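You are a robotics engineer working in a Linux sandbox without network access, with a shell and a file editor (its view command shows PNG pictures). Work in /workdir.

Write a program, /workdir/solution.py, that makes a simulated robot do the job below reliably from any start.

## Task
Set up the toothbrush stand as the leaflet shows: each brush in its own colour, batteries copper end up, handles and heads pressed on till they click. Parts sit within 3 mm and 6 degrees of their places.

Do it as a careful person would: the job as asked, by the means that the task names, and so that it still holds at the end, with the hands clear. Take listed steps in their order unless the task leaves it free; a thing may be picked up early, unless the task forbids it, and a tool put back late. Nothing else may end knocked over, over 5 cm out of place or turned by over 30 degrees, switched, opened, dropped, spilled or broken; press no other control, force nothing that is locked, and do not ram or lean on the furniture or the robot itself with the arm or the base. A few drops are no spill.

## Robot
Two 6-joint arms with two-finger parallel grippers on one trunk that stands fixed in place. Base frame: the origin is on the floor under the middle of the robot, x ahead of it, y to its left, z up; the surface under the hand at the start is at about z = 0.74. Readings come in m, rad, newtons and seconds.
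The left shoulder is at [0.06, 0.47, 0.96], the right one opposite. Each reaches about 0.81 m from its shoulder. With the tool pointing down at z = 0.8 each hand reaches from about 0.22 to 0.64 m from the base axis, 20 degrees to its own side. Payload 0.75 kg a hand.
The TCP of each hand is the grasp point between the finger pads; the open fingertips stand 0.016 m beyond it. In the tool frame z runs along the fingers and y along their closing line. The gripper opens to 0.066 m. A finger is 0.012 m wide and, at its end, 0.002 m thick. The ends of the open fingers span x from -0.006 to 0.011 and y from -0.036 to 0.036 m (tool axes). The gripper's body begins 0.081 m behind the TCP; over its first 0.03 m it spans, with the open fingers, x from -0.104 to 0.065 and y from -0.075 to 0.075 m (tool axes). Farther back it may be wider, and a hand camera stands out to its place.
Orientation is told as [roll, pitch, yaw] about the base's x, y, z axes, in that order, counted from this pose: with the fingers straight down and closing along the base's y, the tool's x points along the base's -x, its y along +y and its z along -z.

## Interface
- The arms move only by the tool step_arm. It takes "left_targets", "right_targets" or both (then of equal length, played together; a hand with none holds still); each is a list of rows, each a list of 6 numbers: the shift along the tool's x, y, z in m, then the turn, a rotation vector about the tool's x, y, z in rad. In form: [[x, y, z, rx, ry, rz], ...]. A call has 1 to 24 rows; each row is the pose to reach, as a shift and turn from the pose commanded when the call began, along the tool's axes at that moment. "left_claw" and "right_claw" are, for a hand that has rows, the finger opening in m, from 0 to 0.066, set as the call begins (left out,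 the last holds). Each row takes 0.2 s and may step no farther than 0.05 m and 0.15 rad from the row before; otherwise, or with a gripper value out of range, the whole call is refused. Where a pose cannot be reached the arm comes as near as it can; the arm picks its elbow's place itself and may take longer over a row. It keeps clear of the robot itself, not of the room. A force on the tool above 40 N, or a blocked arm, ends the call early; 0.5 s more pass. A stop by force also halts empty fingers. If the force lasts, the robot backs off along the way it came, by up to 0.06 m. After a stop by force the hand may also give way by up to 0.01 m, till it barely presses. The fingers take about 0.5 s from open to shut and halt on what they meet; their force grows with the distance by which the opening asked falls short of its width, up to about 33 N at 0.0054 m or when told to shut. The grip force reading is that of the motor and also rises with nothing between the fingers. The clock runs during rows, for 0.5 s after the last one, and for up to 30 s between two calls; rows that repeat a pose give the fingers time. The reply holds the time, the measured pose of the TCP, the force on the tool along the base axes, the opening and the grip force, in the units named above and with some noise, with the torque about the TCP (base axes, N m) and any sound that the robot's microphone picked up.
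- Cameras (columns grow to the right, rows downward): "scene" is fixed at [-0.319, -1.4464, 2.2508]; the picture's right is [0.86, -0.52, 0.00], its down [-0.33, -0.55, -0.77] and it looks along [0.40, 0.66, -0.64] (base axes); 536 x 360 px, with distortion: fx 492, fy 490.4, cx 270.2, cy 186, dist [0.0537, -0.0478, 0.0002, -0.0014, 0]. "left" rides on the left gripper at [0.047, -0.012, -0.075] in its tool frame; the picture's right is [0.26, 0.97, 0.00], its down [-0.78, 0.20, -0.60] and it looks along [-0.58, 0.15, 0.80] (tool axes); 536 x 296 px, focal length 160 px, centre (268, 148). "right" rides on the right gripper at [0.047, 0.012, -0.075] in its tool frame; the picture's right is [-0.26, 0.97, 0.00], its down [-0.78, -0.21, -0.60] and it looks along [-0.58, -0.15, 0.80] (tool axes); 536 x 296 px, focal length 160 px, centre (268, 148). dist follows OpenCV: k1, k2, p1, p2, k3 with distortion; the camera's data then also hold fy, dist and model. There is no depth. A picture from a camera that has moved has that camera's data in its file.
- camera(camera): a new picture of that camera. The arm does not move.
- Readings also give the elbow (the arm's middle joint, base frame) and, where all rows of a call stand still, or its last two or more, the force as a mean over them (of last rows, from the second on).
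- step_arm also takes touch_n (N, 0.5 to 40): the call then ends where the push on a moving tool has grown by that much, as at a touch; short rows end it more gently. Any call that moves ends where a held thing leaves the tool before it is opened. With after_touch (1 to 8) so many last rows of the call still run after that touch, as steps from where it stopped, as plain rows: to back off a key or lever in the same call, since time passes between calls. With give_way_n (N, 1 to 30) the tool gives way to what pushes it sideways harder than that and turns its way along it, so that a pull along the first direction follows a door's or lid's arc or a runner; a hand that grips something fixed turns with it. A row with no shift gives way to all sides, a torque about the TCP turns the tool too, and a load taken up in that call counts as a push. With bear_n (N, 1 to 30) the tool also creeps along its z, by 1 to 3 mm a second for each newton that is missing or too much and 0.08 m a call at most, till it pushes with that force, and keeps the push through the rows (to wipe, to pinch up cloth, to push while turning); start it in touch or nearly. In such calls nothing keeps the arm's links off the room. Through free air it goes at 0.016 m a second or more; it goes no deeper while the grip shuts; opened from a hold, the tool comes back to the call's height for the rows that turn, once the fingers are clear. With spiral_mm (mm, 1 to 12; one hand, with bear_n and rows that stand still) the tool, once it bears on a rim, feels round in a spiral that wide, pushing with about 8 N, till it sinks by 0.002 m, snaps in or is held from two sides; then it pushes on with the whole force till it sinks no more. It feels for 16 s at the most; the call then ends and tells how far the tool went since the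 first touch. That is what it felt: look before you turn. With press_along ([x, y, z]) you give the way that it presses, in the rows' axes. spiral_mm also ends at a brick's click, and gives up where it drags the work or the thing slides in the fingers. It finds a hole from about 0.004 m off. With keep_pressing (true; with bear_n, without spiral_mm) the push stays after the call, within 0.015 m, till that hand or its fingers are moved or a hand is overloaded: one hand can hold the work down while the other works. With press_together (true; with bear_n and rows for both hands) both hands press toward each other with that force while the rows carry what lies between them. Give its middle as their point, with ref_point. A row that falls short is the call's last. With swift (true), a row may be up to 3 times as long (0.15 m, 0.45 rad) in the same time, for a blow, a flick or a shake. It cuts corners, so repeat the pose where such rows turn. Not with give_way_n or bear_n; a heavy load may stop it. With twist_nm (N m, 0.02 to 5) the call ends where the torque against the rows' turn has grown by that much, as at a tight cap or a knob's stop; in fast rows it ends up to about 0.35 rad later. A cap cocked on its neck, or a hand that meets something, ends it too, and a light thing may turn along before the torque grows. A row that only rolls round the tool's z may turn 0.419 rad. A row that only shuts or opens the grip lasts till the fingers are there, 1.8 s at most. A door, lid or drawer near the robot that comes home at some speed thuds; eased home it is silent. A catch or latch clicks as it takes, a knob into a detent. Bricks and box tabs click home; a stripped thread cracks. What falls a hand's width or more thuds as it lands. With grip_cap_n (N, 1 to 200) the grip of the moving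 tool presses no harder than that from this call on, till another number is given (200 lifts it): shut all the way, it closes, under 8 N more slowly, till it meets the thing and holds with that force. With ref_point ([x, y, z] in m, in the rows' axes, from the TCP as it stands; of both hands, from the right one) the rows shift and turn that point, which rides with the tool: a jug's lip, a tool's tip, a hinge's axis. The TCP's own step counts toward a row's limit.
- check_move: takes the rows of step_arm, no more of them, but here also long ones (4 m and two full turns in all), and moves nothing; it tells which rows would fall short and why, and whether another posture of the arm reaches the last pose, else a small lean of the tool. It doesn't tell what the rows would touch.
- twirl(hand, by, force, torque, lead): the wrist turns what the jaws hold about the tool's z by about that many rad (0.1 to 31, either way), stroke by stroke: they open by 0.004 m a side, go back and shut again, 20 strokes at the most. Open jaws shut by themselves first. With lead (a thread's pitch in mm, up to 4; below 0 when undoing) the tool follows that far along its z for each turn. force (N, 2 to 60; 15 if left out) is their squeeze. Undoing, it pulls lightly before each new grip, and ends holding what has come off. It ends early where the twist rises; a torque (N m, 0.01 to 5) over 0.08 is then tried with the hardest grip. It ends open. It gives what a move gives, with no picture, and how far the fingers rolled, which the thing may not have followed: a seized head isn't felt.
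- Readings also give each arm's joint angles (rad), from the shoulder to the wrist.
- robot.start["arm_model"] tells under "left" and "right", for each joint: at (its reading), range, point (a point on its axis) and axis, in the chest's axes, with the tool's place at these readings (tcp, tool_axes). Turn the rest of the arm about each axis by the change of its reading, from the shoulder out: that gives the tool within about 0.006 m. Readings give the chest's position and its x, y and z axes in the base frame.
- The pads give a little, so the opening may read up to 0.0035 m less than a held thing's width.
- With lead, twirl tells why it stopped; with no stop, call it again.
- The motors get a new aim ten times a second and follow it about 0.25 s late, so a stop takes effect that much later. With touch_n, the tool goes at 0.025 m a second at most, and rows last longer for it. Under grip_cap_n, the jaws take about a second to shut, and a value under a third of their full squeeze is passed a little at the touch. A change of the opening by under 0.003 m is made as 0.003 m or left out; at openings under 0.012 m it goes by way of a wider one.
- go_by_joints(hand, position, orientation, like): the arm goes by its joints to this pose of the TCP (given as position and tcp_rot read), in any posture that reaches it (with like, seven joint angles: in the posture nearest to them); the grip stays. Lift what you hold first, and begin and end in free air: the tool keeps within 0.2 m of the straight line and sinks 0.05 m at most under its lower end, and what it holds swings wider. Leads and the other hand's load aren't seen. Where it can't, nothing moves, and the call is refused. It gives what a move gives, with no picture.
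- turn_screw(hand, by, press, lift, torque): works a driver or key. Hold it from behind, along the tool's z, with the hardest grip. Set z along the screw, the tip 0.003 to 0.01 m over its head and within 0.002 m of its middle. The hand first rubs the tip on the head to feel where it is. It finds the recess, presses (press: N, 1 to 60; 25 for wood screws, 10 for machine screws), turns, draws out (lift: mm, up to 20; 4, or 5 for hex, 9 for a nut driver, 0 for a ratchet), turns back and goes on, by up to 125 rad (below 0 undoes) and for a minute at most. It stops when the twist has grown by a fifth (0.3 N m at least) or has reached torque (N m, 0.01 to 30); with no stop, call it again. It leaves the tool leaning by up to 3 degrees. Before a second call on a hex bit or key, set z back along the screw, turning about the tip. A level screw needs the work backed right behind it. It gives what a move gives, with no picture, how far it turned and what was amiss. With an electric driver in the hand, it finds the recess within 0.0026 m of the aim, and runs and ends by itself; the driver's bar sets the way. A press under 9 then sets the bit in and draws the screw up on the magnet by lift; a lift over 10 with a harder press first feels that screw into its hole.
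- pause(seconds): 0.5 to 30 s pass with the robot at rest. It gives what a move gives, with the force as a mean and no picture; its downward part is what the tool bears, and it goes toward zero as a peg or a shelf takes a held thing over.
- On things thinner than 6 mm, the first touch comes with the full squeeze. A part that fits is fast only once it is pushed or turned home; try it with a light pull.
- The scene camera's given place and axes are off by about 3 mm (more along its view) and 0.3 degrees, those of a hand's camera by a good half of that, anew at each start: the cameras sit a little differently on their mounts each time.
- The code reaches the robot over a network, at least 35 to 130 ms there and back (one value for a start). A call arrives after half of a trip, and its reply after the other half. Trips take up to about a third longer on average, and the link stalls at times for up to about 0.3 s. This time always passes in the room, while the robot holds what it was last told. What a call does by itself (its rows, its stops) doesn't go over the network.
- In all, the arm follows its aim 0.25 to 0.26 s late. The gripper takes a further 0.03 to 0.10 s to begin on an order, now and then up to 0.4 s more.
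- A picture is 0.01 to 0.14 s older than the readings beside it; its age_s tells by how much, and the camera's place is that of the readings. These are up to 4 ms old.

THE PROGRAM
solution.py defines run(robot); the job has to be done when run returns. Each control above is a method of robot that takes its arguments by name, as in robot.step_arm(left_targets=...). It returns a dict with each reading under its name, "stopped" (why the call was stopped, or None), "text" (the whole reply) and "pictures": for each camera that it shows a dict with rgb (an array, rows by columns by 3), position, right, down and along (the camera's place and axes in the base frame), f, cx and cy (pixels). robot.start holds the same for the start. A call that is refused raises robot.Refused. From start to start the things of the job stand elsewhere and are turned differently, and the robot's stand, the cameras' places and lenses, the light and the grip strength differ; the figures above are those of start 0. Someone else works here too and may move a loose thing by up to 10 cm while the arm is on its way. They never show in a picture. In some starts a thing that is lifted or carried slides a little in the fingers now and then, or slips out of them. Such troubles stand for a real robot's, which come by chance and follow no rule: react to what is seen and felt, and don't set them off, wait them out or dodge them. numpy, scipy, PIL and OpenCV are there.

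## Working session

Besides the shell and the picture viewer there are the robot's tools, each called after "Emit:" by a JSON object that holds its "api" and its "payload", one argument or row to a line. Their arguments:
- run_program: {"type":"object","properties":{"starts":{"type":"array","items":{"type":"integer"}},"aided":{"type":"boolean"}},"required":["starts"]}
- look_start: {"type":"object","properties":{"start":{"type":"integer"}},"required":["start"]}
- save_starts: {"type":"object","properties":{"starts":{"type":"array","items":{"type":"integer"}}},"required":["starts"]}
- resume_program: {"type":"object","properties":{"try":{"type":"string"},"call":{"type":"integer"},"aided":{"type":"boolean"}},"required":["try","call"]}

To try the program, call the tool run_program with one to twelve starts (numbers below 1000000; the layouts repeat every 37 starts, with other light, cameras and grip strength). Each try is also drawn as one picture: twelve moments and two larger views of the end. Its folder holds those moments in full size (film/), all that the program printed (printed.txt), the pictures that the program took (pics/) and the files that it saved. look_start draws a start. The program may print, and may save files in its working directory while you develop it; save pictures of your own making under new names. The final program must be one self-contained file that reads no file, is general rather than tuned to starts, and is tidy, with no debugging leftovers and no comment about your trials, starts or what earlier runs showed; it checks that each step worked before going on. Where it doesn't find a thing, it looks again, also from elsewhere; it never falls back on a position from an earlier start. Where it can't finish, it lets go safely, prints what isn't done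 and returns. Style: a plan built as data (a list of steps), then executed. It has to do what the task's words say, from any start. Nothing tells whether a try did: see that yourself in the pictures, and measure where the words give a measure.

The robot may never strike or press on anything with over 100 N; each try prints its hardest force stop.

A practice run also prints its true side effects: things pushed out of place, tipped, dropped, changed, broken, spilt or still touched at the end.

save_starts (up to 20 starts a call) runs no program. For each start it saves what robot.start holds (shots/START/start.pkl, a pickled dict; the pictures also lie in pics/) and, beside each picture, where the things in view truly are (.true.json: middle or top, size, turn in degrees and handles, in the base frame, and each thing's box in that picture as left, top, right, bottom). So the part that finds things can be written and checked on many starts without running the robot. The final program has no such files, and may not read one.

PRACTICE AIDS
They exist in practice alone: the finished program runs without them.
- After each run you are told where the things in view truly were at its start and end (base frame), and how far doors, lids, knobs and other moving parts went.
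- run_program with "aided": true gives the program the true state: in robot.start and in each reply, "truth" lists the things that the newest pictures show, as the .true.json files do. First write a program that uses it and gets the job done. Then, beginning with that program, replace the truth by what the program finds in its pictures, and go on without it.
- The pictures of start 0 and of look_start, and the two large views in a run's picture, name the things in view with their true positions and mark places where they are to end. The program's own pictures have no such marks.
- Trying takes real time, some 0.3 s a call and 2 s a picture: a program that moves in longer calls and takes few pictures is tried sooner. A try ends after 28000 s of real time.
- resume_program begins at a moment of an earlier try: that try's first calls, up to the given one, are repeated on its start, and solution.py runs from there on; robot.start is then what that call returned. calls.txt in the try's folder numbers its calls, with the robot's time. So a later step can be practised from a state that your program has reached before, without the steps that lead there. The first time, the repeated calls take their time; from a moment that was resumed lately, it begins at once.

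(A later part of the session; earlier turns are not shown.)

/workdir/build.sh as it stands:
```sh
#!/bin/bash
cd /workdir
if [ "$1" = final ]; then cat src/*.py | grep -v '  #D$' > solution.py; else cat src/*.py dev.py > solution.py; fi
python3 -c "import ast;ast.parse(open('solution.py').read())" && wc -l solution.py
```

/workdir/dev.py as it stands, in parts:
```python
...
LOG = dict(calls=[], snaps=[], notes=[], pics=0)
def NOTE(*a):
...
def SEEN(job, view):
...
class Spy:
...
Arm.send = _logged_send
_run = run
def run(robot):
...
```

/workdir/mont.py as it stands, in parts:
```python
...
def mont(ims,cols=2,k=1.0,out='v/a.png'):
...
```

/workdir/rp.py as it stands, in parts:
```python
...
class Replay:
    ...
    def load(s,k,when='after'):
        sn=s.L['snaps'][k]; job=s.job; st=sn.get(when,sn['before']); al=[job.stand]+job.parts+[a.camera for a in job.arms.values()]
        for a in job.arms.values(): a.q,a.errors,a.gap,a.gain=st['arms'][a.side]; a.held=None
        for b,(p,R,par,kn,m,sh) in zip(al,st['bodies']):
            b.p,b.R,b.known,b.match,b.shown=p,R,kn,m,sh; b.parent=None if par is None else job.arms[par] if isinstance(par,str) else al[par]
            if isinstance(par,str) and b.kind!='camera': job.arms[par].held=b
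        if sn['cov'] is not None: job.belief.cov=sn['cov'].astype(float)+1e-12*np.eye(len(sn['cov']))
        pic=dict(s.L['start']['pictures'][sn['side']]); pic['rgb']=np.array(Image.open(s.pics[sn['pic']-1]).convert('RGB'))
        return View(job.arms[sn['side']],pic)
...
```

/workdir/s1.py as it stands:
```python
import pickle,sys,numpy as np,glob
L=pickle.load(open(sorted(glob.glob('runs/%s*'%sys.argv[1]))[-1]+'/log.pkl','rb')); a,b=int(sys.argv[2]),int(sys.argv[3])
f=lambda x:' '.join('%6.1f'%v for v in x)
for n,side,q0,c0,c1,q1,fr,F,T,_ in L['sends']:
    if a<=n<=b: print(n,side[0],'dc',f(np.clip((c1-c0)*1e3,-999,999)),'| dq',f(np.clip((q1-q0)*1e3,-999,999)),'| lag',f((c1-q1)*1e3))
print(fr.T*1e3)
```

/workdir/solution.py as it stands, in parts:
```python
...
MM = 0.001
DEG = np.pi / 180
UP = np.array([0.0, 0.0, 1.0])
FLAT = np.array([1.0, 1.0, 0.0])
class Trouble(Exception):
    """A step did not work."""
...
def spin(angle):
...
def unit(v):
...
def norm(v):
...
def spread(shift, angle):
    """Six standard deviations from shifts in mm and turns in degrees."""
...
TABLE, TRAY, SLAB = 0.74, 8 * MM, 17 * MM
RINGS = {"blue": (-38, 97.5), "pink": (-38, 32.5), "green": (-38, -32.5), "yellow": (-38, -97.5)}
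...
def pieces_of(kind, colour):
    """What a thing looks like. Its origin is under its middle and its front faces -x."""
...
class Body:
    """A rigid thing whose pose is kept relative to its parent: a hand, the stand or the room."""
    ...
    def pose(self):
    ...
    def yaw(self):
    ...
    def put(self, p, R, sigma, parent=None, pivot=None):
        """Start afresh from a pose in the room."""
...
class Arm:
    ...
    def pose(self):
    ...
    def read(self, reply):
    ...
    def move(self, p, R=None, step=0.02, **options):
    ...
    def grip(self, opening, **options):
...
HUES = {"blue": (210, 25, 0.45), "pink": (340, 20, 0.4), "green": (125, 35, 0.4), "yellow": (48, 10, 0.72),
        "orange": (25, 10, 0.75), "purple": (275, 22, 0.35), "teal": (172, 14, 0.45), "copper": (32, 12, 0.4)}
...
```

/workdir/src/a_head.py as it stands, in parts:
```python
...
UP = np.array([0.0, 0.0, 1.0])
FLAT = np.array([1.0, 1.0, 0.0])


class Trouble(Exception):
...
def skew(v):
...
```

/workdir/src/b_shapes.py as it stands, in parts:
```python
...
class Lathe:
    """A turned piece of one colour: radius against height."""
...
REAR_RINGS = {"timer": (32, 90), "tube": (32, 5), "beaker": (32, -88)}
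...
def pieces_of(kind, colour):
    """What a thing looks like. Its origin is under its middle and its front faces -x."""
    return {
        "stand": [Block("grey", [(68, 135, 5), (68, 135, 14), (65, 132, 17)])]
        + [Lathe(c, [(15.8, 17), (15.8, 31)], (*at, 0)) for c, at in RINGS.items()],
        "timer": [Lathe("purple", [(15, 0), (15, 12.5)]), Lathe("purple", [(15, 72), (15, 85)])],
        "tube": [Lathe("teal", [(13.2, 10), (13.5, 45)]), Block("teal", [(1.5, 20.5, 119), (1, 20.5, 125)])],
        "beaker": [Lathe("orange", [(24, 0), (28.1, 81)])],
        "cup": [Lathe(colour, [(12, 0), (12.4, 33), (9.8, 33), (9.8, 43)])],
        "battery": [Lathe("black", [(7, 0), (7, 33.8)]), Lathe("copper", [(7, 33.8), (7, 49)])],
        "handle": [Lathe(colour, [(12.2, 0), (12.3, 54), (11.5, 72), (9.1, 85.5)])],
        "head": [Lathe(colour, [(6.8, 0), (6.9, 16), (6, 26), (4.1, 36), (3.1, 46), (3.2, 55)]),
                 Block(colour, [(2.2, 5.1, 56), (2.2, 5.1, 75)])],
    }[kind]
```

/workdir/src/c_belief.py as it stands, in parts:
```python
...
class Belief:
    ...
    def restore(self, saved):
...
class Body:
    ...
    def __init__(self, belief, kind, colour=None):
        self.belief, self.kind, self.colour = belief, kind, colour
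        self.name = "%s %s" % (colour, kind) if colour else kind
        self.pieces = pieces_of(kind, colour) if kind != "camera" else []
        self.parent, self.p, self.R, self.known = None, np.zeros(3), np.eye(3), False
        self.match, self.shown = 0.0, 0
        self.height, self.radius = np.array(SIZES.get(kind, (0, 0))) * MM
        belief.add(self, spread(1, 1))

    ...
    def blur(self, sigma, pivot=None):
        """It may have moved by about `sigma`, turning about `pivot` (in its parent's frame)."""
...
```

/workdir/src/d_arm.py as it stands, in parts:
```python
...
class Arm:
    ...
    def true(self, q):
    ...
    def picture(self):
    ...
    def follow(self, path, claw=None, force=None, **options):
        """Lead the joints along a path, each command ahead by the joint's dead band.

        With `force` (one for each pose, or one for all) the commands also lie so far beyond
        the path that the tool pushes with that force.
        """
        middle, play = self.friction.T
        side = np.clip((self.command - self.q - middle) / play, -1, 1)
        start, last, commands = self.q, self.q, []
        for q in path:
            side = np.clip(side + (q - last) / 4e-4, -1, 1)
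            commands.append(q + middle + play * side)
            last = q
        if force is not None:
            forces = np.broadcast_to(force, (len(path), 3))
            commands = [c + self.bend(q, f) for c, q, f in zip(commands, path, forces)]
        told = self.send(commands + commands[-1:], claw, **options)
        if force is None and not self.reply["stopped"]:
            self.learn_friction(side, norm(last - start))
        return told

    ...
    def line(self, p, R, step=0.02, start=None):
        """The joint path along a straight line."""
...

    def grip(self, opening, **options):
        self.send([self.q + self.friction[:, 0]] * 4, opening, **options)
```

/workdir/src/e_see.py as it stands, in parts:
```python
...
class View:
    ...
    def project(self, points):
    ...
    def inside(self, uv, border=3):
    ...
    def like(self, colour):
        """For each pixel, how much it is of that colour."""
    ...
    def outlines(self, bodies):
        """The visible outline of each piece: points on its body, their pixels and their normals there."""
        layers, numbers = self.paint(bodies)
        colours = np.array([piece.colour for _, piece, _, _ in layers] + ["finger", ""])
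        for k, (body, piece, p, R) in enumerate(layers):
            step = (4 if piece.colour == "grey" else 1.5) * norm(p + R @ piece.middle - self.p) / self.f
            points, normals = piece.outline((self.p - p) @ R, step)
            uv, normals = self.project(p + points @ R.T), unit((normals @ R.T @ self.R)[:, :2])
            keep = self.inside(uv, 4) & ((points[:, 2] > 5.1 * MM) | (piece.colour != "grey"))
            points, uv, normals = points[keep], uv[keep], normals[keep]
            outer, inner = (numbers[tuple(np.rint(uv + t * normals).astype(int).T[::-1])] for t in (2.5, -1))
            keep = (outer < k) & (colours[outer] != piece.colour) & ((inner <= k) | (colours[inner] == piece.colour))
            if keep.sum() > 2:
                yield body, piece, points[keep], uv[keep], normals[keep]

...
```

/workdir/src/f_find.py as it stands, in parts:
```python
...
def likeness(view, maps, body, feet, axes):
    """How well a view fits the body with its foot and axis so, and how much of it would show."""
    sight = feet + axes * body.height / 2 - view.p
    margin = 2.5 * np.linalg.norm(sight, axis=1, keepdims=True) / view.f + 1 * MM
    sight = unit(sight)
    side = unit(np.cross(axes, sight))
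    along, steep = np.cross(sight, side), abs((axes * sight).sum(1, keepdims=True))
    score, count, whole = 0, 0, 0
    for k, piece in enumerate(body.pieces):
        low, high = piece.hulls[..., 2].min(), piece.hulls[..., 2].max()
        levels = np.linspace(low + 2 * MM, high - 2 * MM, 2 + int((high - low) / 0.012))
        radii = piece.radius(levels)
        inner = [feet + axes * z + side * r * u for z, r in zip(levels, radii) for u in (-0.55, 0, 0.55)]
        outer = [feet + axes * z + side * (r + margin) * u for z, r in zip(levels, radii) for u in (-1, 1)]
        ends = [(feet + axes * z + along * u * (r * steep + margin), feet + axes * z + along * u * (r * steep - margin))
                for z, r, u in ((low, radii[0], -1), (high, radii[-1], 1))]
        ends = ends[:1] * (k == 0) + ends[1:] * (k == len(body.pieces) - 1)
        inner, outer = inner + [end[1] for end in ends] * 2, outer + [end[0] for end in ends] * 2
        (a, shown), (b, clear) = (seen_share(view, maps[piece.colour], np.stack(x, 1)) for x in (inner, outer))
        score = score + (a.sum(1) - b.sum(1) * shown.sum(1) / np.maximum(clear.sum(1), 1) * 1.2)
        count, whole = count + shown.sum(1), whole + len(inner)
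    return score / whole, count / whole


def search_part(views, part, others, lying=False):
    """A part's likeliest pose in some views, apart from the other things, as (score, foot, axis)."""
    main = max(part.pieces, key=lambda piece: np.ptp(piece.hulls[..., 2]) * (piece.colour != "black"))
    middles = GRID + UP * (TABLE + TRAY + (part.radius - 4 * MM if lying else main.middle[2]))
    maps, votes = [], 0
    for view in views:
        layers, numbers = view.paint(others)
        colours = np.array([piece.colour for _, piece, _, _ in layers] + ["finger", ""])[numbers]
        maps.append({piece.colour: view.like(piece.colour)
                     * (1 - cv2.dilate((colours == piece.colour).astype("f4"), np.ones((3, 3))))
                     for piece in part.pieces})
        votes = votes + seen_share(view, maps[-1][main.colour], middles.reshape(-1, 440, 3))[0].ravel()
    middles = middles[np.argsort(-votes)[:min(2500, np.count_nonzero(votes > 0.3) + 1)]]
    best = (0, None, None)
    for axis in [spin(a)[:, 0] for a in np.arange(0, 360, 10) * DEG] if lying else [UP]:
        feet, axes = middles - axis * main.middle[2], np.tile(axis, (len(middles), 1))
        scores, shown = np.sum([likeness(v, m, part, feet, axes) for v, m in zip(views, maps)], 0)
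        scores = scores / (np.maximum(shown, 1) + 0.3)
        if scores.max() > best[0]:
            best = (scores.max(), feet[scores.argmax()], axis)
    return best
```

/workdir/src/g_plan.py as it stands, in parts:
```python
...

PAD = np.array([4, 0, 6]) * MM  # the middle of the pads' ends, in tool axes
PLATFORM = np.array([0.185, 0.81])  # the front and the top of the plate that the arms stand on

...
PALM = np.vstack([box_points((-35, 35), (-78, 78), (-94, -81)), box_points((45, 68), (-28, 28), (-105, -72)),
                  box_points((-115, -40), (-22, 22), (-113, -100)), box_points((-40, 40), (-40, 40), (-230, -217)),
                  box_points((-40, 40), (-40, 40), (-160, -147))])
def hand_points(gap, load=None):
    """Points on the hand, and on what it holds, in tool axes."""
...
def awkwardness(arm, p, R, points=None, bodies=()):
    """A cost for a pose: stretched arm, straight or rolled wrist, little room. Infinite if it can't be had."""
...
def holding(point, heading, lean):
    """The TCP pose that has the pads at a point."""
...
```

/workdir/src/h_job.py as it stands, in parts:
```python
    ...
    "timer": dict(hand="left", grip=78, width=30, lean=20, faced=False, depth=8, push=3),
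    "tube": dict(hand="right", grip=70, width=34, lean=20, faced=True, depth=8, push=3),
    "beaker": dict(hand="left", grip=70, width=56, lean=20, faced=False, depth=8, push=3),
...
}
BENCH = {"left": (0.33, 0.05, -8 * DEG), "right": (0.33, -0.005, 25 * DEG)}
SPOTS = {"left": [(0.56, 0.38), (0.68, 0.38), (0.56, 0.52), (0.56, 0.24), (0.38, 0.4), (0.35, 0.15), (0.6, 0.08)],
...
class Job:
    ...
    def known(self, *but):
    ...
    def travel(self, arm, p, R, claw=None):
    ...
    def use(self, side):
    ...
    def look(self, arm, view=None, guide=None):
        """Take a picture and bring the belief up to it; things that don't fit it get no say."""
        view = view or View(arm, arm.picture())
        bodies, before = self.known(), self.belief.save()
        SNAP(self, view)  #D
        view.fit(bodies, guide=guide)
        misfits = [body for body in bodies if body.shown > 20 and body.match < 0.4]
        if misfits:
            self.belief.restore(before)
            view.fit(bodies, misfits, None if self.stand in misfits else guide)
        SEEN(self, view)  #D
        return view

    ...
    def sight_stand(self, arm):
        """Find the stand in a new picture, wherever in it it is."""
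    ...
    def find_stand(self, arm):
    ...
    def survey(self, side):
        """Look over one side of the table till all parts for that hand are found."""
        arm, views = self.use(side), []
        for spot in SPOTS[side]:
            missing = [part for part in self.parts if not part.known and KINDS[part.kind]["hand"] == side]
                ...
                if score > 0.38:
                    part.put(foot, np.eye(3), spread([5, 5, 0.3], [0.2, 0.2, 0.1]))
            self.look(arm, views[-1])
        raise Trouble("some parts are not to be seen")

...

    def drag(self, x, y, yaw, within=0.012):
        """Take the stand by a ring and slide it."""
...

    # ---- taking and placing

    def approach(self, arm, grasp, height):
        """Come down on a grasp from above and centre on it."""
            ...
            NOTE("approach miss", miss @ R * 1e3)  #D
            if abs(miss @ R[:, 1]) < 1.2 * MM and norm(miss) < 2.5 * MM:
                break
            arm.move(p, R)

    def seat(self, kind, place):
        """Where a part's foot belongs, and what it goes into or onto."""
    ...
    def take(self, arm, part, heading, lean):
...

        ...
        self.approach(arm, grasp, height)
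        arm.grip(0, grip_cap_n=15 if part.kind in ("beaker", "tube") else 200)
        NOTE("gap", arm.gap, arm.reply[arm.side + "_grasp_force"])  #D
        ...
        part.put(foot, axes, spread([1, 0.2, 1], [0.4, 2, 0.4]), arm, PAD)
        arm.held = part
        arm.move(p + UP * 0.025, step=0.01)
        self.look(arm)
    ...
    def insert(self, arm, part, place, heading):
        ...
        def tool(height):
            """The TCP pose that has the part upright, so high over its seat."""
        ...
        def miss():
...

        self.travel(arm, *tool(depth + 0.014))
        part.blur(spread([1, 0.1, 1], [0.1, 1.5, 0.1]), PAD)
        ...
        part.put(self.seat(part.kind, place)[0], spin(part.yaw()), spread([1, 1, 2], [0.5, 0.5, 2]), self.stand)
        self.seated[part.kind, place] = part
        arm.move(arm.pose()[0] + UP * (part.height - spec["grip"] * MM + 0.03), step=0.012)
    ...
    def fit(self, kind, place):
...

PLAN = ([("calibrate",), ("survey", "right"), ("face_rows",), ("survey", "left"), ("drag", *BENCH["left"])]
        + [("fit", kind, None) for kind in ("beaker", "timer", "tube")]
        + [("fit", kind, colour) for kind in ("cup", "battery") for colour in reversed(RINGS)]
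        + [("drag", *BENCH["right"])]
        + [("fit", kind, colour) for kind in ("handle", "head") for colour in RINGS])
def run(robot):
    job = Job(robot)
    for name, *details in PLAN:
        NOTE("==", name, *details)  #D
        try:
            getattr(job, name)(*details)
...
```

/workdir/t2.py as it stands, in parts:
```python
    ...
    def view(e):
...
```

```bash
cd /workdir && df -h . | tail -1 && python3 - <<'E'
def sub(f,a,b,n=1):
    s=open(f).read(); assert s.count(a)>=1,(f,a); open(f,'w').write(s.replace(a,b) if n==0 else s.replace(a,b,n))
s=open('src/h_job.py').read()
i=s.index('    def drag(self'); j=s.index('    # ---- taking and placing')
s=s[:i]+'''    def drag(self, side):
        """Slide the stand, ring by ring, to where that hand reaches all of it."""
        stand, (*place, yaw) = self.stand, BENCH[side]
        goal = np.array([*place, TABLE])

        def off(p, angle):
            return np.hypot(norm(p - goal), 0.12 * (angle - yaw))

        if off(stand.p, stand.yaw()) < 0.025:
            return
        for _ in range(8):
            NOTE("drag left", (goal - stand.p) * 1e3, (yaw - stand.yaw()) / DEG)  #D
            if off(stand.p, stand.yaw()) < 0.014:
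                return
            strokes = []
            for at in RINGS.values():
                ring = np.array([*at, 31]) * MM
                start, end = stand.p + stand.R @ ring, goal + spin(yaw) @ ring
                end = start + (end - start) * min(1, 0.14 / norm(end - start))
                after = slid(stand.p, stand.yaw(), ring, end)
                strokes.append((off(*after) + 0.1 * abs(after[1] - yaw), ring, end, after[1]))
            if not any(self.stroke(*stroke[1:]) for stroke in sorted(strokes, key=lambda stroke: stroke[0])):
                raise Trouble("no hand can take the stand")
        raise Trouble("the stand does not come to its place")

    def stroke(self, ring, end, yaw):
        """Take the stand by a ring and bring that to a point. False if no hand can."""
        stand, best = self.stand, (np.inf,)
        others = [body for body in self.known(stand) if not (body.parent and norm((body.p - ring) * FLAT) < 9 * MM)]
        for arm in self.arms.values():
            for lean in np.array([15, 25, 35, 45, 58]) * DEG:
                for heading in np.arange(-90, 91, 15) * DEG:
                    cost = (lean / 0.6) ** 2 + (arm.pose()[0][1] * arm.sign > 0.3)
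                    for point, points, bodies in (stand.p + stand.R @ ring, hand_points(0.046), others), (end, PALM, []):
                        cost += awkwardness(arm, *holding(point, heading, lean), points, bodies) if cost < best[0] else 0
                    best = min(best, (cost, arm, heading, lean), key=lambda choice: choice[0])
        if best[0] > 8:
            return False
        _, arm, heading, lean = best
        NOTE("stroke", best[0], arm.side, ring * 1e3, heading / DEG, lean / DEG, "expect", yaw / DEG)  #D

        def grasp():
            return holding(stand.p + stand.R @ ring, heading, lean)

        self.use(arm.side)
        p, R = grasp()
        self.travel(arm, p + UP * 0.04, R, 0.046)
        self.look(arm)
        self.approach(arm, grasp, 0.04, 2 * MM)
        arm.grip(0)
        p, R = holding(end, heading, lean)
        arm.move(p, R, 0.008, force=unit((p - arm.pose()[0]) * FLAT) * 2)
        NOTE("dragged", arm.gap, (arm.pose()[0] - p) * 1e3)  #D
        arm.grip(0.046)
        p, R = arm.pose()
        foot = (p + R @ PAD - spin(yaw) @ ring) * FLAT + UP * TABLE
        stand.put(foot, spin(yaw), spread([5, 5, 0.1], [0.05, 0.05, 15]), pivot=p)
        arm.move(p + UP * 0.08)
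        if not self.sight_stand(arm):
            self.find_stand(arm)
        return True

'''+s[j:]
open('src/h_job.py','w').write(s)
sub('src/h_job.py','BENCH = {"left": (0.33, 0.05, -8 * DEG), "right": (0.33, -0.005, 25 * DEG)}','BENCH = {"left": (0.32, 0.035, 3 * DEG), "right": (0.32, -0.005, 20 * DEG)}')
sub('src/h_job.py','def approach(self, arm, grasp, height):','def approach(self, arm, grasp, height, within=1.2 * MM):')
sub('src/h_job.py','if abs(miss @ R[:, 1]) < 1.2 * MM and norm(miss) < 2.5 * MM:','if abs(miss @ R[:, 1]) < within and norm(miss) < 2 * within:')
sub('src/h_job.py','("drag", *BENCH["left"])','("drag", "left")')
sub('src/h_job.py','("drag", *BENCH["right"])','("drag", "right")')
sub('src/h_job.py','''        NOTE("==", name, *details)  #D
''','''        CHECKPOINT(job, name, *details)  #D
''')
sub('src/h_job.py','''    job = Job(robot)
''','''    job = Job(robot)
    job = RESUMED or job  #D
''')
open('src/g_plan.py','a').write('''

def slid(p, yaw, ring, end):
    """The stand's place and turn after a ring, free to turn in the fingers, is led to a point."""
    point = p + spin(yaw) @ ring
    step = (end - point) / 20
    for _ in range(20):
        lever = spin(yaw) @ ring * FLAT
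        yaw += np.cross(lever, step)[2] / (0.095 ** 2 + lever @ lever)
    return end - spin(yaw) @ ring, yaw
''')
s=open('dev.py').read()
i=s.index('_run = run')
s=s[:i]+'''import io, os, glob, types
class _P(pickle.Pickler):
    def persistent_id(s, o):
        if isinstance(o, Spy): return "robot"
        if isinstance(o, type) and globals().get(o.__name__) is o and o.__module__ == Body.__module__: return o.__name__
class _U(pickle.Unpickler):
    def persistent_load(s, n): return s.robot if n == "robot" else globals()[n]
def CHECKPOINT(job, *step):
    NOTE("==", *step); f = io.BytesIO(); _P(f).dump(job); LOG.setdefault("points", {})[len(LOG["calls"])] = (step, f.getvalue())
    if step == STOP_AT: raise KeyError("stop")
    LOG["step"] = step
RESUMED = None
_run = run
def run(robot):
    global RESUMED, PLAN
    t = time.time(); spy = Spy(robot); LOG["start"] = dict(robot.start)
    if RESUME:
        old = pickle.load(open(sorted(glob.glob("/workdir/runs/%s*" % RESUME[0]))[-1] + "/log.pkl", "rb"))
        step, blob = old["points"][RESUME[1]]; u = _U(io.BytesIO(blob)); u.robot = spy; RESUMED = u.load()
        for b in [RESUMED.stand] + RESUMED.parts: b.pieces = pieces_of(b.kind, b.colour)
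        PLAN = PLAN[PLAN.index(step):]; spy.start = LOG["start"] = old["start"]; LOG["calls"] = [("old", {}, {})] * RESUME[1]
        if ONLY: PLAN = ONLY
    try:
        _run(spy)
    except Exception:
        NOTE(traceback.format_exc()[-900:]); print(traceback.format_exc()[-200:])
    NOTE("real", time.time() - t, "cpu", time.process_time())
    pickle.dump(LOG, open("log.pkl", "wb")); open("notes.txt", "w").write("\\n".join(LOG["notes"]) + "\\n")
'''
open('dev.py','w').write(s)
open('build.sh','w').write('''#!/bin/bash
# ./build.sh final | ./build.sh [RESUME] [STOP_AT] [ONLY]
cd /workdir
if [ "$1" = final ]; then cat src/*.py | grep -v '  #D$' > solution.py; else cat src/*.py dev.py > solution.py; echo "RESUME, STOP_AT, ONLY = ${1:-None}, ${2:-None}, ${3:-None}" >> solution.py; fi
python3 -c "import ast;ast.parse(open('solution.py').read())" && wc -l solution.py
''')
sub('rp.py',"s.pics[sn['pic']-1]","s.pics[sn['pic']-1-s.L['pics']]")
E
./build.sh None "('fit','cup','green')"
```

```text
/dev/vda        252G  1.7G   80G   3% /
1214 solution.py
```

Emit:
{"api": "run_program", "payload": {
  "starts": [0],
  "aided": true
}}

```text
start 0: the program ran to its end; ended at 239 s after 168 calls; force stops 0; side effects: tb paste is still touched; tb paste does not stay where it was left; picture: runs/013_start0/film.png
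truly, at the start (base frame, m): toothbrush stand middle [0.559, 0.062, 0.755], turned -107.0 degrees; sand timer middle [0.728, 0.313, 0.79], turned -92.0 degrees; mint toothpaste tube middle [0.64, -0.28, 0.81], turned -90.0 degrees; rinsing beaker middle [0.732, 0.428, 0.788], turned -92.0 degrees; battery cup middle [0.619, 0.346, 0.769], turned -92.0 degrees; battery cup middle [0.624, 0.474, 0.769], turned -92.0 degrees; battery cup middle [0.616, 0.282, 0.769], turned -92.0 degrees; toothbrush battery middle [0.529, 0.349, 0.773], turned -92.0 degrees; battery cup middle [0.621, 0.41, 0.769], turned -92.0 degrees; toothbrush battery middle [0.526, 0.285, 0.773], turned -92.0 degrees; brush handle middle [0.535, -0.248, 0.8], turned -90.0 degrees; brush head middle [0.428, -0.376, 0.785], turned -90.0 degrees; brush handle middle [0.535, -0.376, 0.8], turned -90.0 degrees; brush head middle [0.428, -0.312, 0.785], turned -90.0 degrees; brush handle middle [0.535, -0.184, 0.8], turned -90.0 degrees; brush head middle [0.428, -0.248, 0.785], turned -90.0 degrees
truly, at the end (base frame, m): toothbrush stand middle [0.318, 0.043, 0.755], turned -81.0 degrees; sand timer middle [0.335, 0.137, 0.798], turned -68.0 degrees; mint toothpaste tube middle [0.35, 0.053, 0.826], turned -81.0 degrees; rinsing beaker middle [0.361, -0.038, 0.796], turned -113.0 degrees; battery cup middle [0.619, 0.346, 0.769], turned -92.0 degrees; toothbrush battery middle [0.534, 0.477, 0.773], turned -92.0 degrees; battery cup middle [0.624, 0.474, 0.769], turned -92.0 degrees; battery cup middle [0.616, 0.282, 0.769], turned -92.0 degrees; battery cup middle [0.621, 0.41, 0.769], turned -92.0 degrees; brush handle middle [0.535, -0.248, 0.8], turned -90.0 degrees; brush head middle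 [0.428, -0.376, 0.785], turned -90.0 degrees; brush handle middle [0.535, -0.376, 0.8], turned -90.0 degrees; brush head middle [0.428, -0.312, 0.785], turned -90.0 degrees; brush handle middle [0.535, -0.184, 0.8], turned -90.0 degrees; brush head middle [0.428, -0.248, 0.785], turned -90.0 degrees; brush handle middle [0.535, -0.312, 0.8], turned -90.0 degrees
Not done: fit ['tube', None] the tube does not go in
```

```bash
cd /workdir && awk '$1>=28' runs/013*/notes.txt | cut -c1-170 | grep -v found
```

```text
33    snap 21 poor: battery 0.47/53; battery 0.54/50; battery 0.36/45
33 == drag left
33 drag left [-237.8, -23.7, 0.0] 20.7
33 stroke 1.006 left [-38.0, 32.5, 31.0] 0.0 25.0 expect 9.6
35    snap 22 poor: battery 0.44/75; battery 0.46/28
37    snap 23 poor: battery 0.34/53
37 approach miss [-2.0, 0.4, -1.2]
39 dragged 0.032 [7.7, 5.6, 0.3]
42 stand score 0.7
42 drag left [-119.4, -18.9, 0.0] 7.5
42 stroke 0.566 left [-38.0, 32.5, 31.0] 0.0 15.0 expect 17.4
46 approach miss [-1.5, 1.1, -2.1]
48 dragged 0.031 [6.1, 2.5, 1.5]
51 stand score 0.8
51 drag left [-17.4, -13.3, 0.0] -11.9
51 stroke 0.354 left [-38.0, -97.5, 31.0] -60.0 15.0 expect 4.1
56 approach miss [-1.7, 1.7, -2.2]
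58 dragged 0.032 [6.2, 1.3, 2.0]
61 stand score 0.34
61 drag left [3.7, -6.5, 0.0] -5.2
61 == fit beaker None
61 grip beaker [3.7, 0.0, -30.0, 35.0]
66    snap 32 poor: timer 0.31/48
66 approach miss [-0.9, -1.6, -1.4]
68    snap 33 poor: timer 0.25/48
68 approach miss [1.7, -1.4, 0.9]
70    snap 34 poor: timer 0.27/45
70 approach miss [3.0, 0.4, 2.1]
72 gap 0.054 13.0
74 held [44.9, -0.1, 63.9] 0.841
77 held [44.8, -0.1, 64.1] 0.802
79 hover [0.1, 0.6, 11.9] 0.739
80 down [-0.3, 0.4, 3.1] [-1.2, 0.7, 3.3]
81   seen [-0.7, 0.2, 2.7] 0.672
83 push 3 [-0.7, 1.1, -1.6] [3.4, -12.8, 9.2]  None
85   seen [-0.9, 1.0, -1.3] 0.614
88 placed beaker [31.8, -88.2, 14.9] 0.761
88 == fit timer None
88 grip timer [5.2, -15.0, 0.0, 35.0]
92 approach miss [-1.7, 1.2, -3.3]
94 approach miss [-1.6, -0.4, -1.5]
95 gap 0.028 33.4
97 held [50.0, 0.4, 71.3] 0.862
100    snap 45 poor: timer 0.44/167
100 held [50.3, 0.4, 70.9] 0.443
102    snap 46 poor: timer 0.50/169
102 hover [0.4, -0.2, 12.6] 0.503
103 down [0.9, 0.9, 1.2] [1.5, 0.2, 4.4]
104    snap 47 poor: timer 0.40/169
104   seen [1.0, 0.9, 0.9] 0.402
106 push 3 [0.889, 0.938, -0.413] [5.9, -6.9, -1.6]  None
108    snap 48 poor: timer 0.38/169
108   seen [1.1, 0.5, -0.2] 0.385
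111    snap 49 poor: timer 0.52/143
111 placed timer [32.4, 89.8, 15.2] 0.524
111 == fit tube None
112 grip tube [2.3, 0.0, 0.0, 20.0]
118 approach miss [-2.4, -0.3, -2.8]
120 approach miss [0.178, -0.129, -0.0]
121 gap 0.034 12.4
123 held [30.2, 0.8, 72.4] 0.656
126    snap 54 poor: tube 0.43/225
126 held [29.4, 1.0, 72.8] 0.431
128    snap 55 poor: tube 0.46/224
128 hover [2.0, -2.2, 12.1] 0.46
130    snap 56 poor: timer 0.54/143; tube 0.47/228
130 hover [0.6, -0.8, 11.3] 0.469
132    snap 57 poor: tube 0.48/228
132 hover [1.6, -0.3, 11.6] 0.482
134    snap 58 poor: timer 0.45/137; tube 0.47/228
134 hover [-0.4, -1.9, 9.3] 0.474
135 down [1.9, 2.4, 8.1] [3.4, 9.7, 11.4]
136    snap 59 poor: timer 0.50/139; tube 0.08/228
136   seen [1.7, 2.2, 8.1] 0.079
138    snap 60 poor: timer 0.50/141; tube 0.09/228
138 hover [-0.1, -0.2, 12.8] 0.092
139 down [1.8, 2.2, 8.1] [-0.1, 5.1, 9.4]
140    snap 61 poor: beaker 0.54/177; timer 0.53/141; tube 0.06/228
140   seen [2.5, 1.7, 8.2] 0.057
142    snap 62 poor: timer 0.54/140; tube 0.07/228
142 hover [0.2, 1.2, 13.1] 0.07
144    snap 63 poor: tube 0.07/227
144 hover [0.2, 1.7, 13.5] 0.066
146    snap 64 poor: beaker 0.54/170; timer 0.49/140; tube 0.07/228
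146 hover [-0.9, -0.6, 10.0] 0.075
148    snap 65 poor: timer 0.52/141; tube 0.06/228
148 hover [0.6, -1.1, 10.1] 0.061
149 down [0.9, -0.1, 8.0] [-1.8, -5.3, 6.7]
150    snap 66 poor: beaker 0.55/173; timer 0.48/139; tube 0.05/228
150   seen [1.0, -0.3, 8.1] 0.053
152    snap 67 poor: timer 0.50/141; tube 0.08/228
152 hover [-1.4, 0.3, 12.3] 0.083
154    snap 68 poor: tube 0.05/228
154 hover [1.6, 0.2, 13.8] 0.048
156    snap 69 poor: tube 0.06/228
156 hover [1.4, 0.0, 11.4] 0.061
158    snap 70 poor: timer 0.52/142; tube 0.09/228
158 hover [0.3, -0.1, 10.7] 0.092
159 down [0.4, 0.9, 8.2] [-2.8, -5.9, 8.1]
160    snap 71 poor: beaker 0.52/173; timer 0.53/142; tube 0.08/228
160   seen [0.6, 0.9, 7.9] 0.079
162    snap 72 poor: beaker 0.53/176; tube 0.06/228
162 hover [0.4, -0.1, 14.2] 0.057
163 down [0.1, 0.6, 7.9] [-3.4, -4.9, 8.4]
164    snap 73 poor: beaker 0.51/173; timer 0.50/141; tube 0.04/227
164   seen [0.5, 0.5, 8.0] 0.044
166    snap 74 poor: timer 0.52/143; tube 0.05/227
166 hover [-0.1, 0.3, 12.7] 0.053
167 down [0.6, 2.6, 6.5] [-1.9, 1.0, 4.9]
168    snap 75 poor: beaker 0.55/172; timer 0.50/141; tube 0.03/226
168   seen [1.1, 2.3, 6.2] 0.027
168 real 172.6 cpu 18.5
```

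```bash
cd /workdir && python3 rp.py 013 m c81 c104 c120 c123 c134 c136
```

```text
(no output)
```

View /workdir/v/a.png

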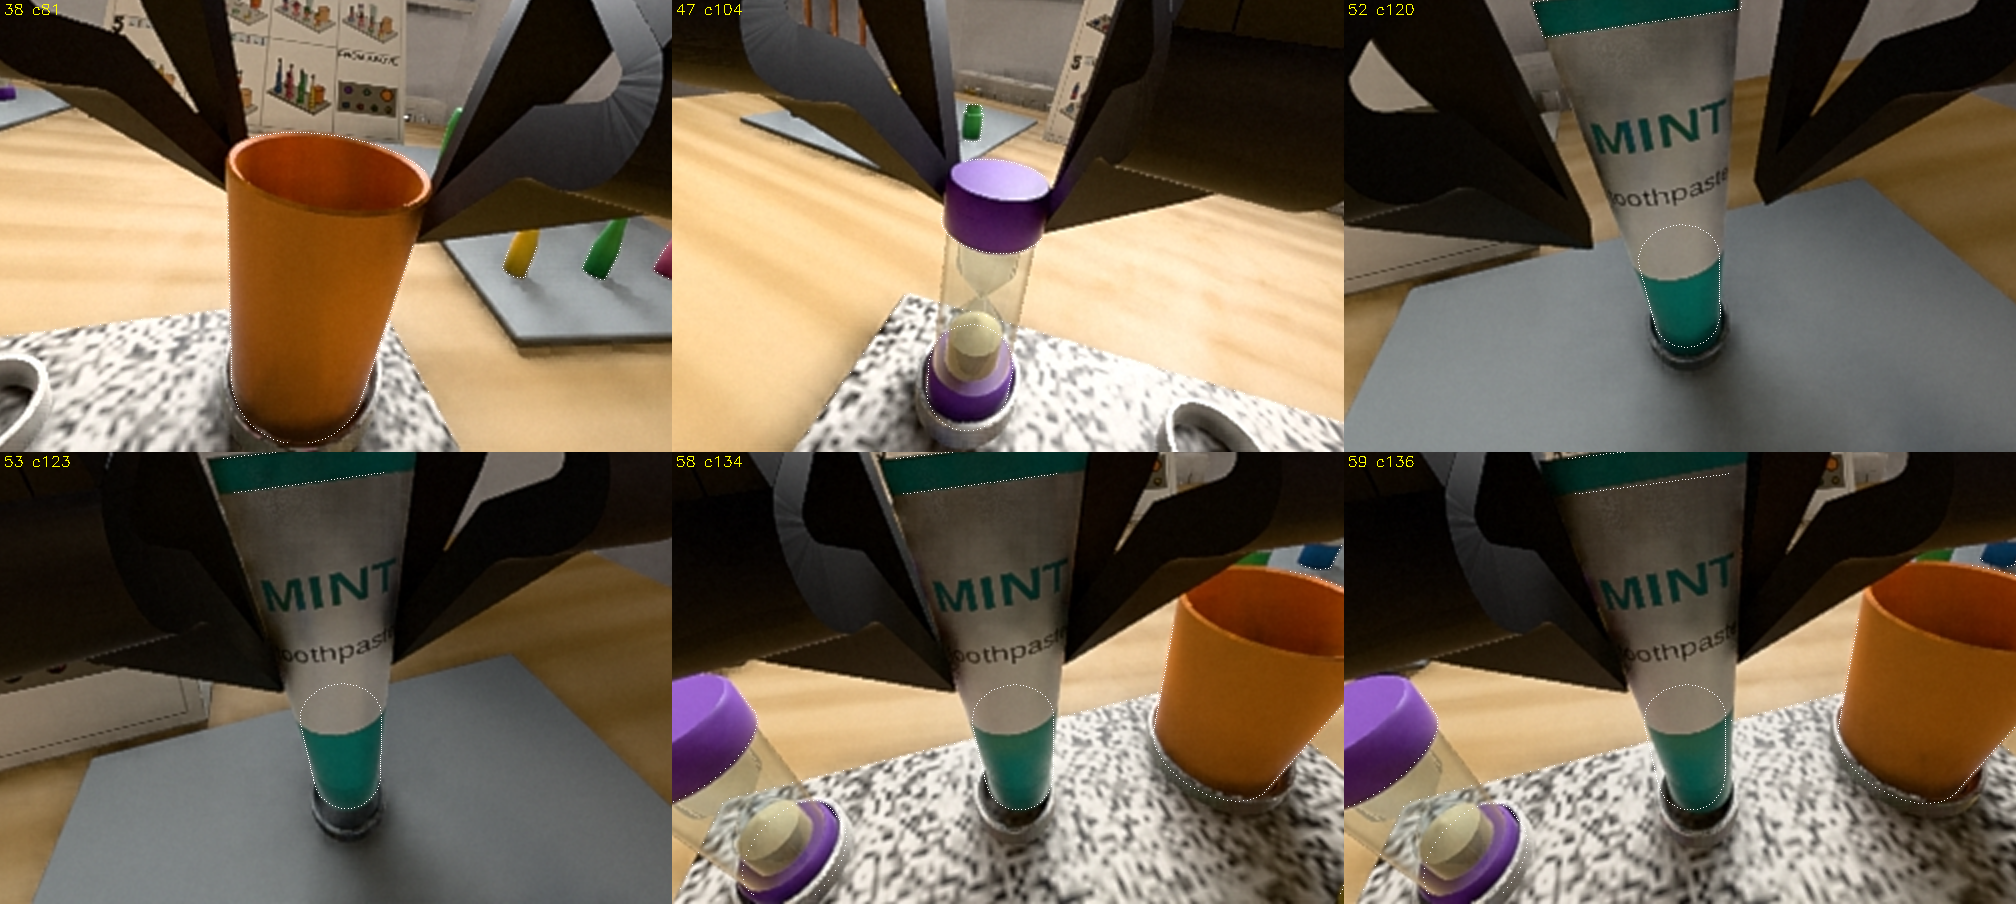

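```bash
cd /workdir && python3 - <<'E'
def sub(f,a,b,n=1):
    s=open(f).read(); assert s.count(a)>=1,(f,a); open(f,'w').write(s.replace(a,b) if n==0 else s.replace(a,b,n))
E
python3 s1.py 013 125 167; python3 - <<'E'
import sys; sys.argv=['']
exec(open('/workdir/rp.py').read().split("if __name__")[0])
R=Replay('013'); ims=[]
for k in (50,51,52,53):
    v=R.load(k); t=R.job.parts[2]; p,Rr=t.pose(); c=v.project(p+Rr[:,2]*.02)
    im=cv2.getRectSubPix(v.picture['rgb'],(70,90),tuple(map(float,c)))[::-1,::-1,::-1]; im=cv2.resize((255*(im/255)**.6).astype('u1'),None,fx=5,fy=5,interpolation=cv2.INTER_CUBIC); ims.append(im)
mont(ims,4)
E
```

```text
125 r dc  825.9   92.5 -103.9 -205.8  208.3  715.4 | dq  828.4   41.9 -110.9 -225.1  210.2  723.0 | lag   -2.6    4.3   14.8    5.7  -11.7   -4.5
127 r dc  -20.6   16.6  -17.4   42.0  -10.1  -33.2 | dq  -21.3   14.2   -2.3   40.8  -13.5  -37.2 | lag   -1.2    5.7    0.3    6.6   -7.6   -0.1
129 r dc    8.9    1.7   -1.7   -9.8   -1.4   10.9 | dq    3.3    1.5   -0.1   -0.8   -1.7    7.4 | lag    4.4    5.2    0.8   -2.3   -8.8    4.0
131 r dc    2.3    1.2   11.5   -4.1   -2.7    2.3 | dq    1.9   -0.3    1.9   -8.8   -4.9    2.5 | lag    5.5    5.7   12.4    1.2   -7.2    5.4
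133 r dc    1.0   -0.3    1.1   -0.5    6.0    0.9 | dq    5.3    2.4    3.1   -6.7    3.9    5.6 | lag    1.7    3.8    9.5    6.3   -5.5    2.1
135 r dc   -5.0   10.6    8.9    2.4  -26.2    7.2 | dq    0.5   -0.7    8.7   -6.6  -27.3    4.1 | lag   -3.4   15.0    9.7   14.9   -4.2    5.5
137 r dc   -0.0  -59.1  -23.0    4.0   29.0  -14.5 | dq   -1.1   -0.3  -17.8    9.2   32.2  -10.1 | lag   -2.2  -43.8    5.2    8.7   -8.6    1.1
139 r dc   -1.0   58.3   23.8   -8.3  -30.1   14.8 | dq   -0.8    1.2   16.2   -6.2  -30.5   14.6 | lag   -2.1   13.3   13.7    6.8   -8.8    2.0
141 r dc    5.4  -59.5  -22.6    8.5   28.4  -13.9 | dq    1.8   -1.6  -15.3    7.2   25.1  -12.9 | lag    2.2  -45.3    7.6    8.3   -6.3    1.5
143 r dc   -5.5   -0.3   12.7   -0.3   -6.7    6.4 | dq    0.4   -0.5   -0.5    0.3    0.1    7.3 | lag   -3.4  -45.0   21.1    7.5  -13.4    1.1
145 r dc   -0.1    5.9    4.1   -1.0   -3.2   -4.6 | dq    0.0   -1.2   12.9    0.5   -6.6    1.7 | lag   -3.2  -37.8   11.2    6.2   -9.3   -5.3
147 r dc   -0.2   39.2  -11.8   -3.6    5.2   -1.7 | dq   -2.3   -0.8    1.4    0.3   -1.5   -1.5 | lag   -0.8    1.9   -1.0    2.4   -3.3   -4.7
149 r dc    5.6   13.8   18.4   -3.2  -23.5   11.4 | dq    3.8    2.1    5.2  -10.4   -9.7    6.6 | lag    1.0   13.0   14.0    9.7  -17.8    0.3
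151 r dc   -4.5  -60.6  -22.7    8.5   28.9  -13.8 | dq   -0.6   -4.6   -7.4   11.8   12.5  -11.6 | lag   -3.2  -42.8   -2.3    7.2   -1.2   -2.9
153 r dc   -1.1   48.8   -0.3   -5.4   -1.3    5.6 | dq   -4.2   -0.7   -3.2   -0.1    0.4    2.6 | lag    0.1    6.7    1.2    1.5   -3.3    0.2
155 r dc    6.2    2.6   12.0   -0.5   -7.3   -1.3 | dq    2.8    3.6    2.0   -6.8   -2.5    0.2 | lag    3.3    4.4   13.6    7.3   -9.4   -0.7
157 r dc    0.3  -44.1    0.7    6.0    0.7   -3.0 | dq    0.4    0.1    2.4    1.7   -1.4   -5.0 | lag    2.9  -39.8   12.0   11.6   -7.1    1.2
159 r dc   -3.9   55.0    9.7   -7.3  -21.0   13.0 | dq    0.9   -0.5   10.4   -3.6  -15.0    9.9 | lag   -1.3   15.5   11.6    7.3  -12.4    5.7
161 r dc   -1.5  -61.2  -23.2    8.9   29.6  -13.9 | dq   -0.3   -8.3   -6.1    2.4   16.5   -3.1 | lag   -2.1  -37.5   -6.0   12.9    1.3   -4.5
163 r dc   -0.3   62.3   21.3   -3.0  -27.9   13.5 | dq    0.3    7.1    8.1   -1.3  -16.4    5.5 | lag   -3.0   16.8    9.2   11.9  -11.8    3.9
165 r dc    0.3  -60.3  -23.8    4.1   29.4  -14.0 | dq   -0.3   -1.9  -14.4    4.9   20.5   -6.2 | lag   -1.9  -41.6   -0.5   10.7   -2.5   -3.4
167 r dc   -0.3   60.1   24.2   -8.8  -29.2   14.0 | dq    0.8    2.7   18.0   -5.9  -31.9   13.4 | lag   -2.9   15.8    5.3    7.6    0.9   -2.3
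[[  0.528639   -17.75427864   5.00245457   8.06195975  -5.10095203
   -0.67472804]
 [  2.39170203  23.59390423   5.81018086   2.42209957   2.68344626
    2.26106155]]
```

View /workdir/v/a.png

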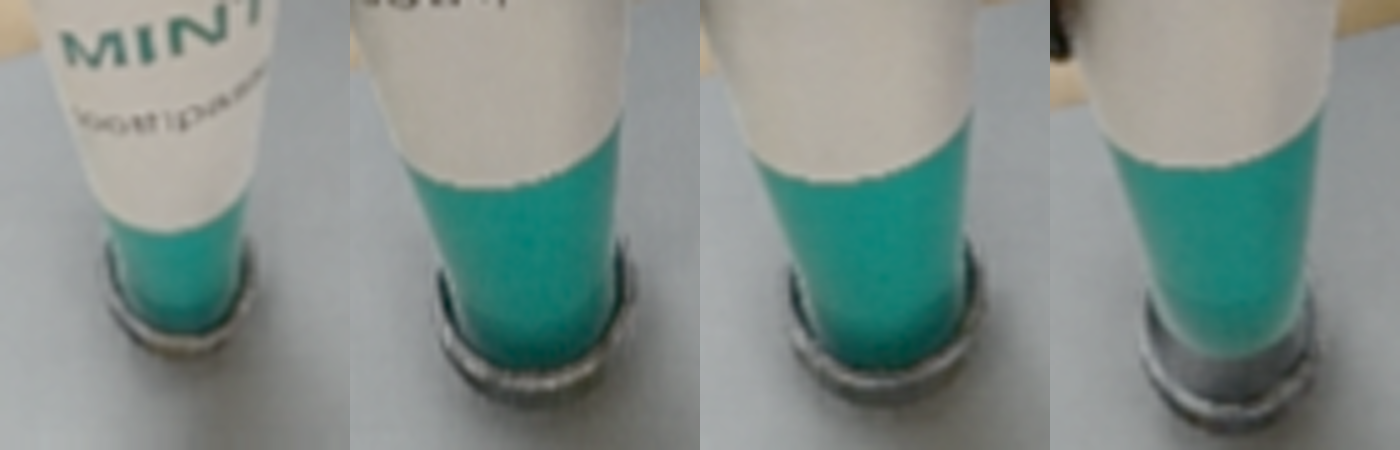

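```bash
cd /workdir && cat > ed.py <<'E'
def sub(f,a,b):
    f='/workdir/src/'+[x for x in __import__('os').listdir('/workdir/src') if x.startswith(f)][0] if len(f)==1 else f
    s=open(f).read(); assert s.count(a)==1,(f,s.count(a),a); open(f,'w').write(s.replace(a,b))
def between(f,a,b,new):
    f='/workdir/src/'+[x for x in __import__('os').listdir('/workdir/src') if x.startswith(f)][0] if len(f)==1 else f
    s=open(f).read(); i=s.index(a); j=s.index(b,i) if b else len(s); open(f,'w').write(s[:i]+new+s[j:])
E
python3 - <<'E'
from ed import *
sub('b','''Lathe("purple", [(15, 0), (15, 12.5)]), Lathe("purple", [(15, 72), (15, 85)])],''','''Lathe("purple", [(15, 0), (15, 12.5)]), Lathe("plain", [(13.5, 12.5), (13.5, 72)]),
                  Lathe("purple", [(15, 72), (15, 85)])],''')
sub('b','''Lathe("teal", [(13.2, 10), (13.5, 45)]), Block''','''Lathe("teal", [(12.4, 0), (13.4, 1.5), (13.9, 40)]), Lathe("plain", [(13.9, 40), (14, 70)]),
                 Block''')
sub('b','''    """What a thing looks like. Its origin is under its middle and its front faces -x."""''','''    """What a thing looks like. Its origin is under its middle and its front faces -x.

    Plain pieces only hide what is behind them.
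    """''')
sub('c','''        self.match, self.shown = 0.0, 0
''','''        self.match, self.shown, self.sunk = 0.0, 0, -1.0  # how well and how much it showed; its hidden depth
''')
sub('e','''            step = (4 if''','''            if piece.colour == "plain":
                continue
            step = (4 if''')
sub('e','''keep = self.inside(uv, 4) & ((points[:, 2] > 5.1 * MM) | (piece.colour != "grey"))''','''keep = self.inside(uv, 4) & (points[:, 2] > (5.1 * MM if piece.colour == "grey" else body.sunk))''')
sub('f','''    for k, piece in enumerate(body.pieces):
''','''    for k, piece in enumerate(body.pieces):
        if piece.colour == "plain":
            continue
''')
sub('f','''(piece.colour != "black"))''','''(piece.colour in HUES))''')
sub('f','''for piece in part.pieces})''','''for piece in part.pieces if piece.colour != "plain"})''')
sub('d','''        side = np.clip((self.command - self.q - middle) / play, -1, 1)
''','''        side = np.clip((self.command - self.q - middle) / play, -1, 1) * np.any(path != self.q, axis=0)
''')
sub('d','''    def grip(self''','''    def nudge(self, point, shifts, **options):
        """Shift a point that rides with the tool by a few millimetres. The base and the elbow stay stuck."""
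        p, _, J = self.true(self.q)
        rates = np.vstack([J[:3] + skew(p - point) @ J[3:], J[5]])[:, FINE]
        path = np.tile(self.q, (len(shifts), 1))
        path[:, FINE] += np.linalg.solve(rates, np.pad(shifts, ((0, 0), (0, 1))).T).T
        return self.follow(path, **options)

    def grip(self''')
sub('d','''SAG = ''','''FINE = [1, 3, 4, 5]  # of these, the ones for small corrections
SAG = ''')
between('h','        misfits = [body for body in bodies if body.shown > 20','        SEEN(','''        misfits = [body for body in bodies if body.shown > 20 and body.match < 0.5]
        if misfits:
            self.belief.restore(before)
            for body in misfits:
                body.loosen(3)
            view.fit(bodies, guide=guide)
            lost = [body for body in bodies if body.shown > 20 and body.match < 0.4]
            if lost:
                self.belief.restore(before)
                for body in set(misfits) - set(lost):
                    body.loosen(3)
                view.fit(bodies, lost, None if self.stand in lost else guide)
''')
open('src/c_belief.py','a').write('''
    def loosen(self, amount):
        """It may have been nudged: in the fingers, in its socket or on the table."""
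        if self.parent is None:
            self.blur(amount * spread([1, 1, 0], [0, 0, 0.5]))
        elif isinstance(self.parent, Body):
            self.blur(amount * spread(0.3, 0.3))
        else:
            self.blur(amount * spread([0.4, 0.1, 0.4], [0.6, 1.5, 0.5]), PAD)
''')
sub('g','''PAD = np.array([4, 0, 6]) * MM  # the middle of the pads' ends, in tool axes
''','')
sub('a','''FLAT = np.array([1.0, 1.0, 0.0])
''','''FLAT = np.array([1.0, 1.0, 0.0])
PAD = np.array([4, 0, 6]) * MM  # the middle of the pads' ends, in tool axes
''')
sub('h','''"tube": dict(hand="right", grip=70, width=34, lean=20,''','''"tube": dict(hand="right", grip=52, width=30, lean=35,''')
sub('h','''                    part.put(foot, np.eye(3), spread([5, 5, 0.3], [0.2, 0.2, 0.1]))
''','''                    part.put(foot, np.eye(3), spread([5, 5, 0.3], [0.2, 0.2, 0.1]))
                    part.sunk = 11 * MM if part.kind in ("battery", "tube") else -1
''')
sub('h','''        arm.held = part
''','''        arm.held, part.sunk = part, -1
''')
sub('h','grip_cap_n=15 if','grip_cap_n=25 if')
sub('h','''                break
            arm.move(p, R)
''','''                break
            arm.nudge(p, [-miss] * 2)
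''')
between('h','        self.travel(arm, *tool(depth + 0.014))','        self.seated[part.kind','''        def descend(height, aside=0, **options):
            """Centre the part, with a small offset, then lower it to a height over its seat."""
            shift, drop = aside - miss() * FLAT, height - miss()[2]
            shifts = shift + np.outer(np.linspace(0, drop, int(abs(drop) / (1.5 * MM)) + 2), UP)
            return arm.nudge(part.pose()[0], np.vstack([shifts[:1], shifts]), **options)

        self.travel(arm, *tool(depth + 0.016))
        part.loosen(1)
        self.look(arm)
        NOTE("held", part.p * 1e3, part.match)  #D
        arm.move(*tool(depth + 0.008), 0.003)
        descend(depth + 0.004)
        for attempt in range(12):
            self.look(arm)
            NOTE("hover", miss() * 1e3, part.match)  #D
            aside = spin(2.4 * attempt)[:, 0] * 0.7 * MM * max(0, attempt - 1) ** 0.5
            for height in [depth - 7 * MM] + [4 * MM] * (part.kind == "handle"):
                descend(height, aside, force=np.zeros(3))
                NOTE("down", miss() * 1e3, aside * 1e3)  #D
            if miss()[2] < height + 3 * MM:
                break
            part.loosen(1)
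            self.stand.loosen(1)
            arm.nudge(part.pose()[0], [UP * (depth + 0.004 - miss()[2])] * 2)
        else:
            raise Trouble("the %s does not go in" % part.name)
        part.sunk = depth if part.kind in REAR_RINGS or part.kind in ("cup", "battery") else -1
        part.loosen(1)
        self.stand.loosen(1)
        self.look(arm)
        NOTE("  seen", miss() * 1e3, part.match)  #D
        low = 7 * MM if part.kind == "battery" else 0
        p, R = arm.pose()
        p = p + UP * (low - miss()[2])
        arm.move(p, R, 0.004, force=np.zeros(3))
        for push in () if low else (2,) if spec["push"] < 5 else (3, 8, 14, 20, 26):
            told = arm.follow(arm.line(p, R, 0.004) * 3, force=-UP * push)
            NOTE("push", push, miss() * 1e3, arm.reply[arm.side + "_contact_force"], arm.reply["stopped"])  #D
            if "click" in told:
                break
        arm.grip(0)
        part.loosen(1)
        self.look(arm)
        NOTE("  seen", miss() * 1e3, part.match)  #D
        arm.grip(arm.gap + 0.016)
        arm.held = None
        part.put(self.seat(part.kind, place)[0], spin(part.yaw()), spread([1, 1, 1], [0.5, 0.5, 2]), self.stand)
''')
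E
./build.sh "('013',111)" "('fit','battery','pink')"
```

```text
1262 solution.py
```

```bash
cd /workdir && sed -n '108,114p' runs/013*/calls.txt | cut -c1-150; sed -i 's/b.pieces = pieces_of(b.kind, b.colour)/b.pieces = pieces_of(b.kind, b.colour); b.__dict__.setdefault("sunk", 0.011 if b.kind in ("battery", "tube") or b.parent else -1)/' dev.py; ./build.sh "('013',111)" "('fit','battery','pink')"
```

```text
108 176.9 s camera
109 178.3 s step_arm
110 179.9 s step_arm
111 180.0 s camera
112 185.5 s step_arm
113 190.9 s step_arm
114 191.7 s step_arm
1262 solution.py
```

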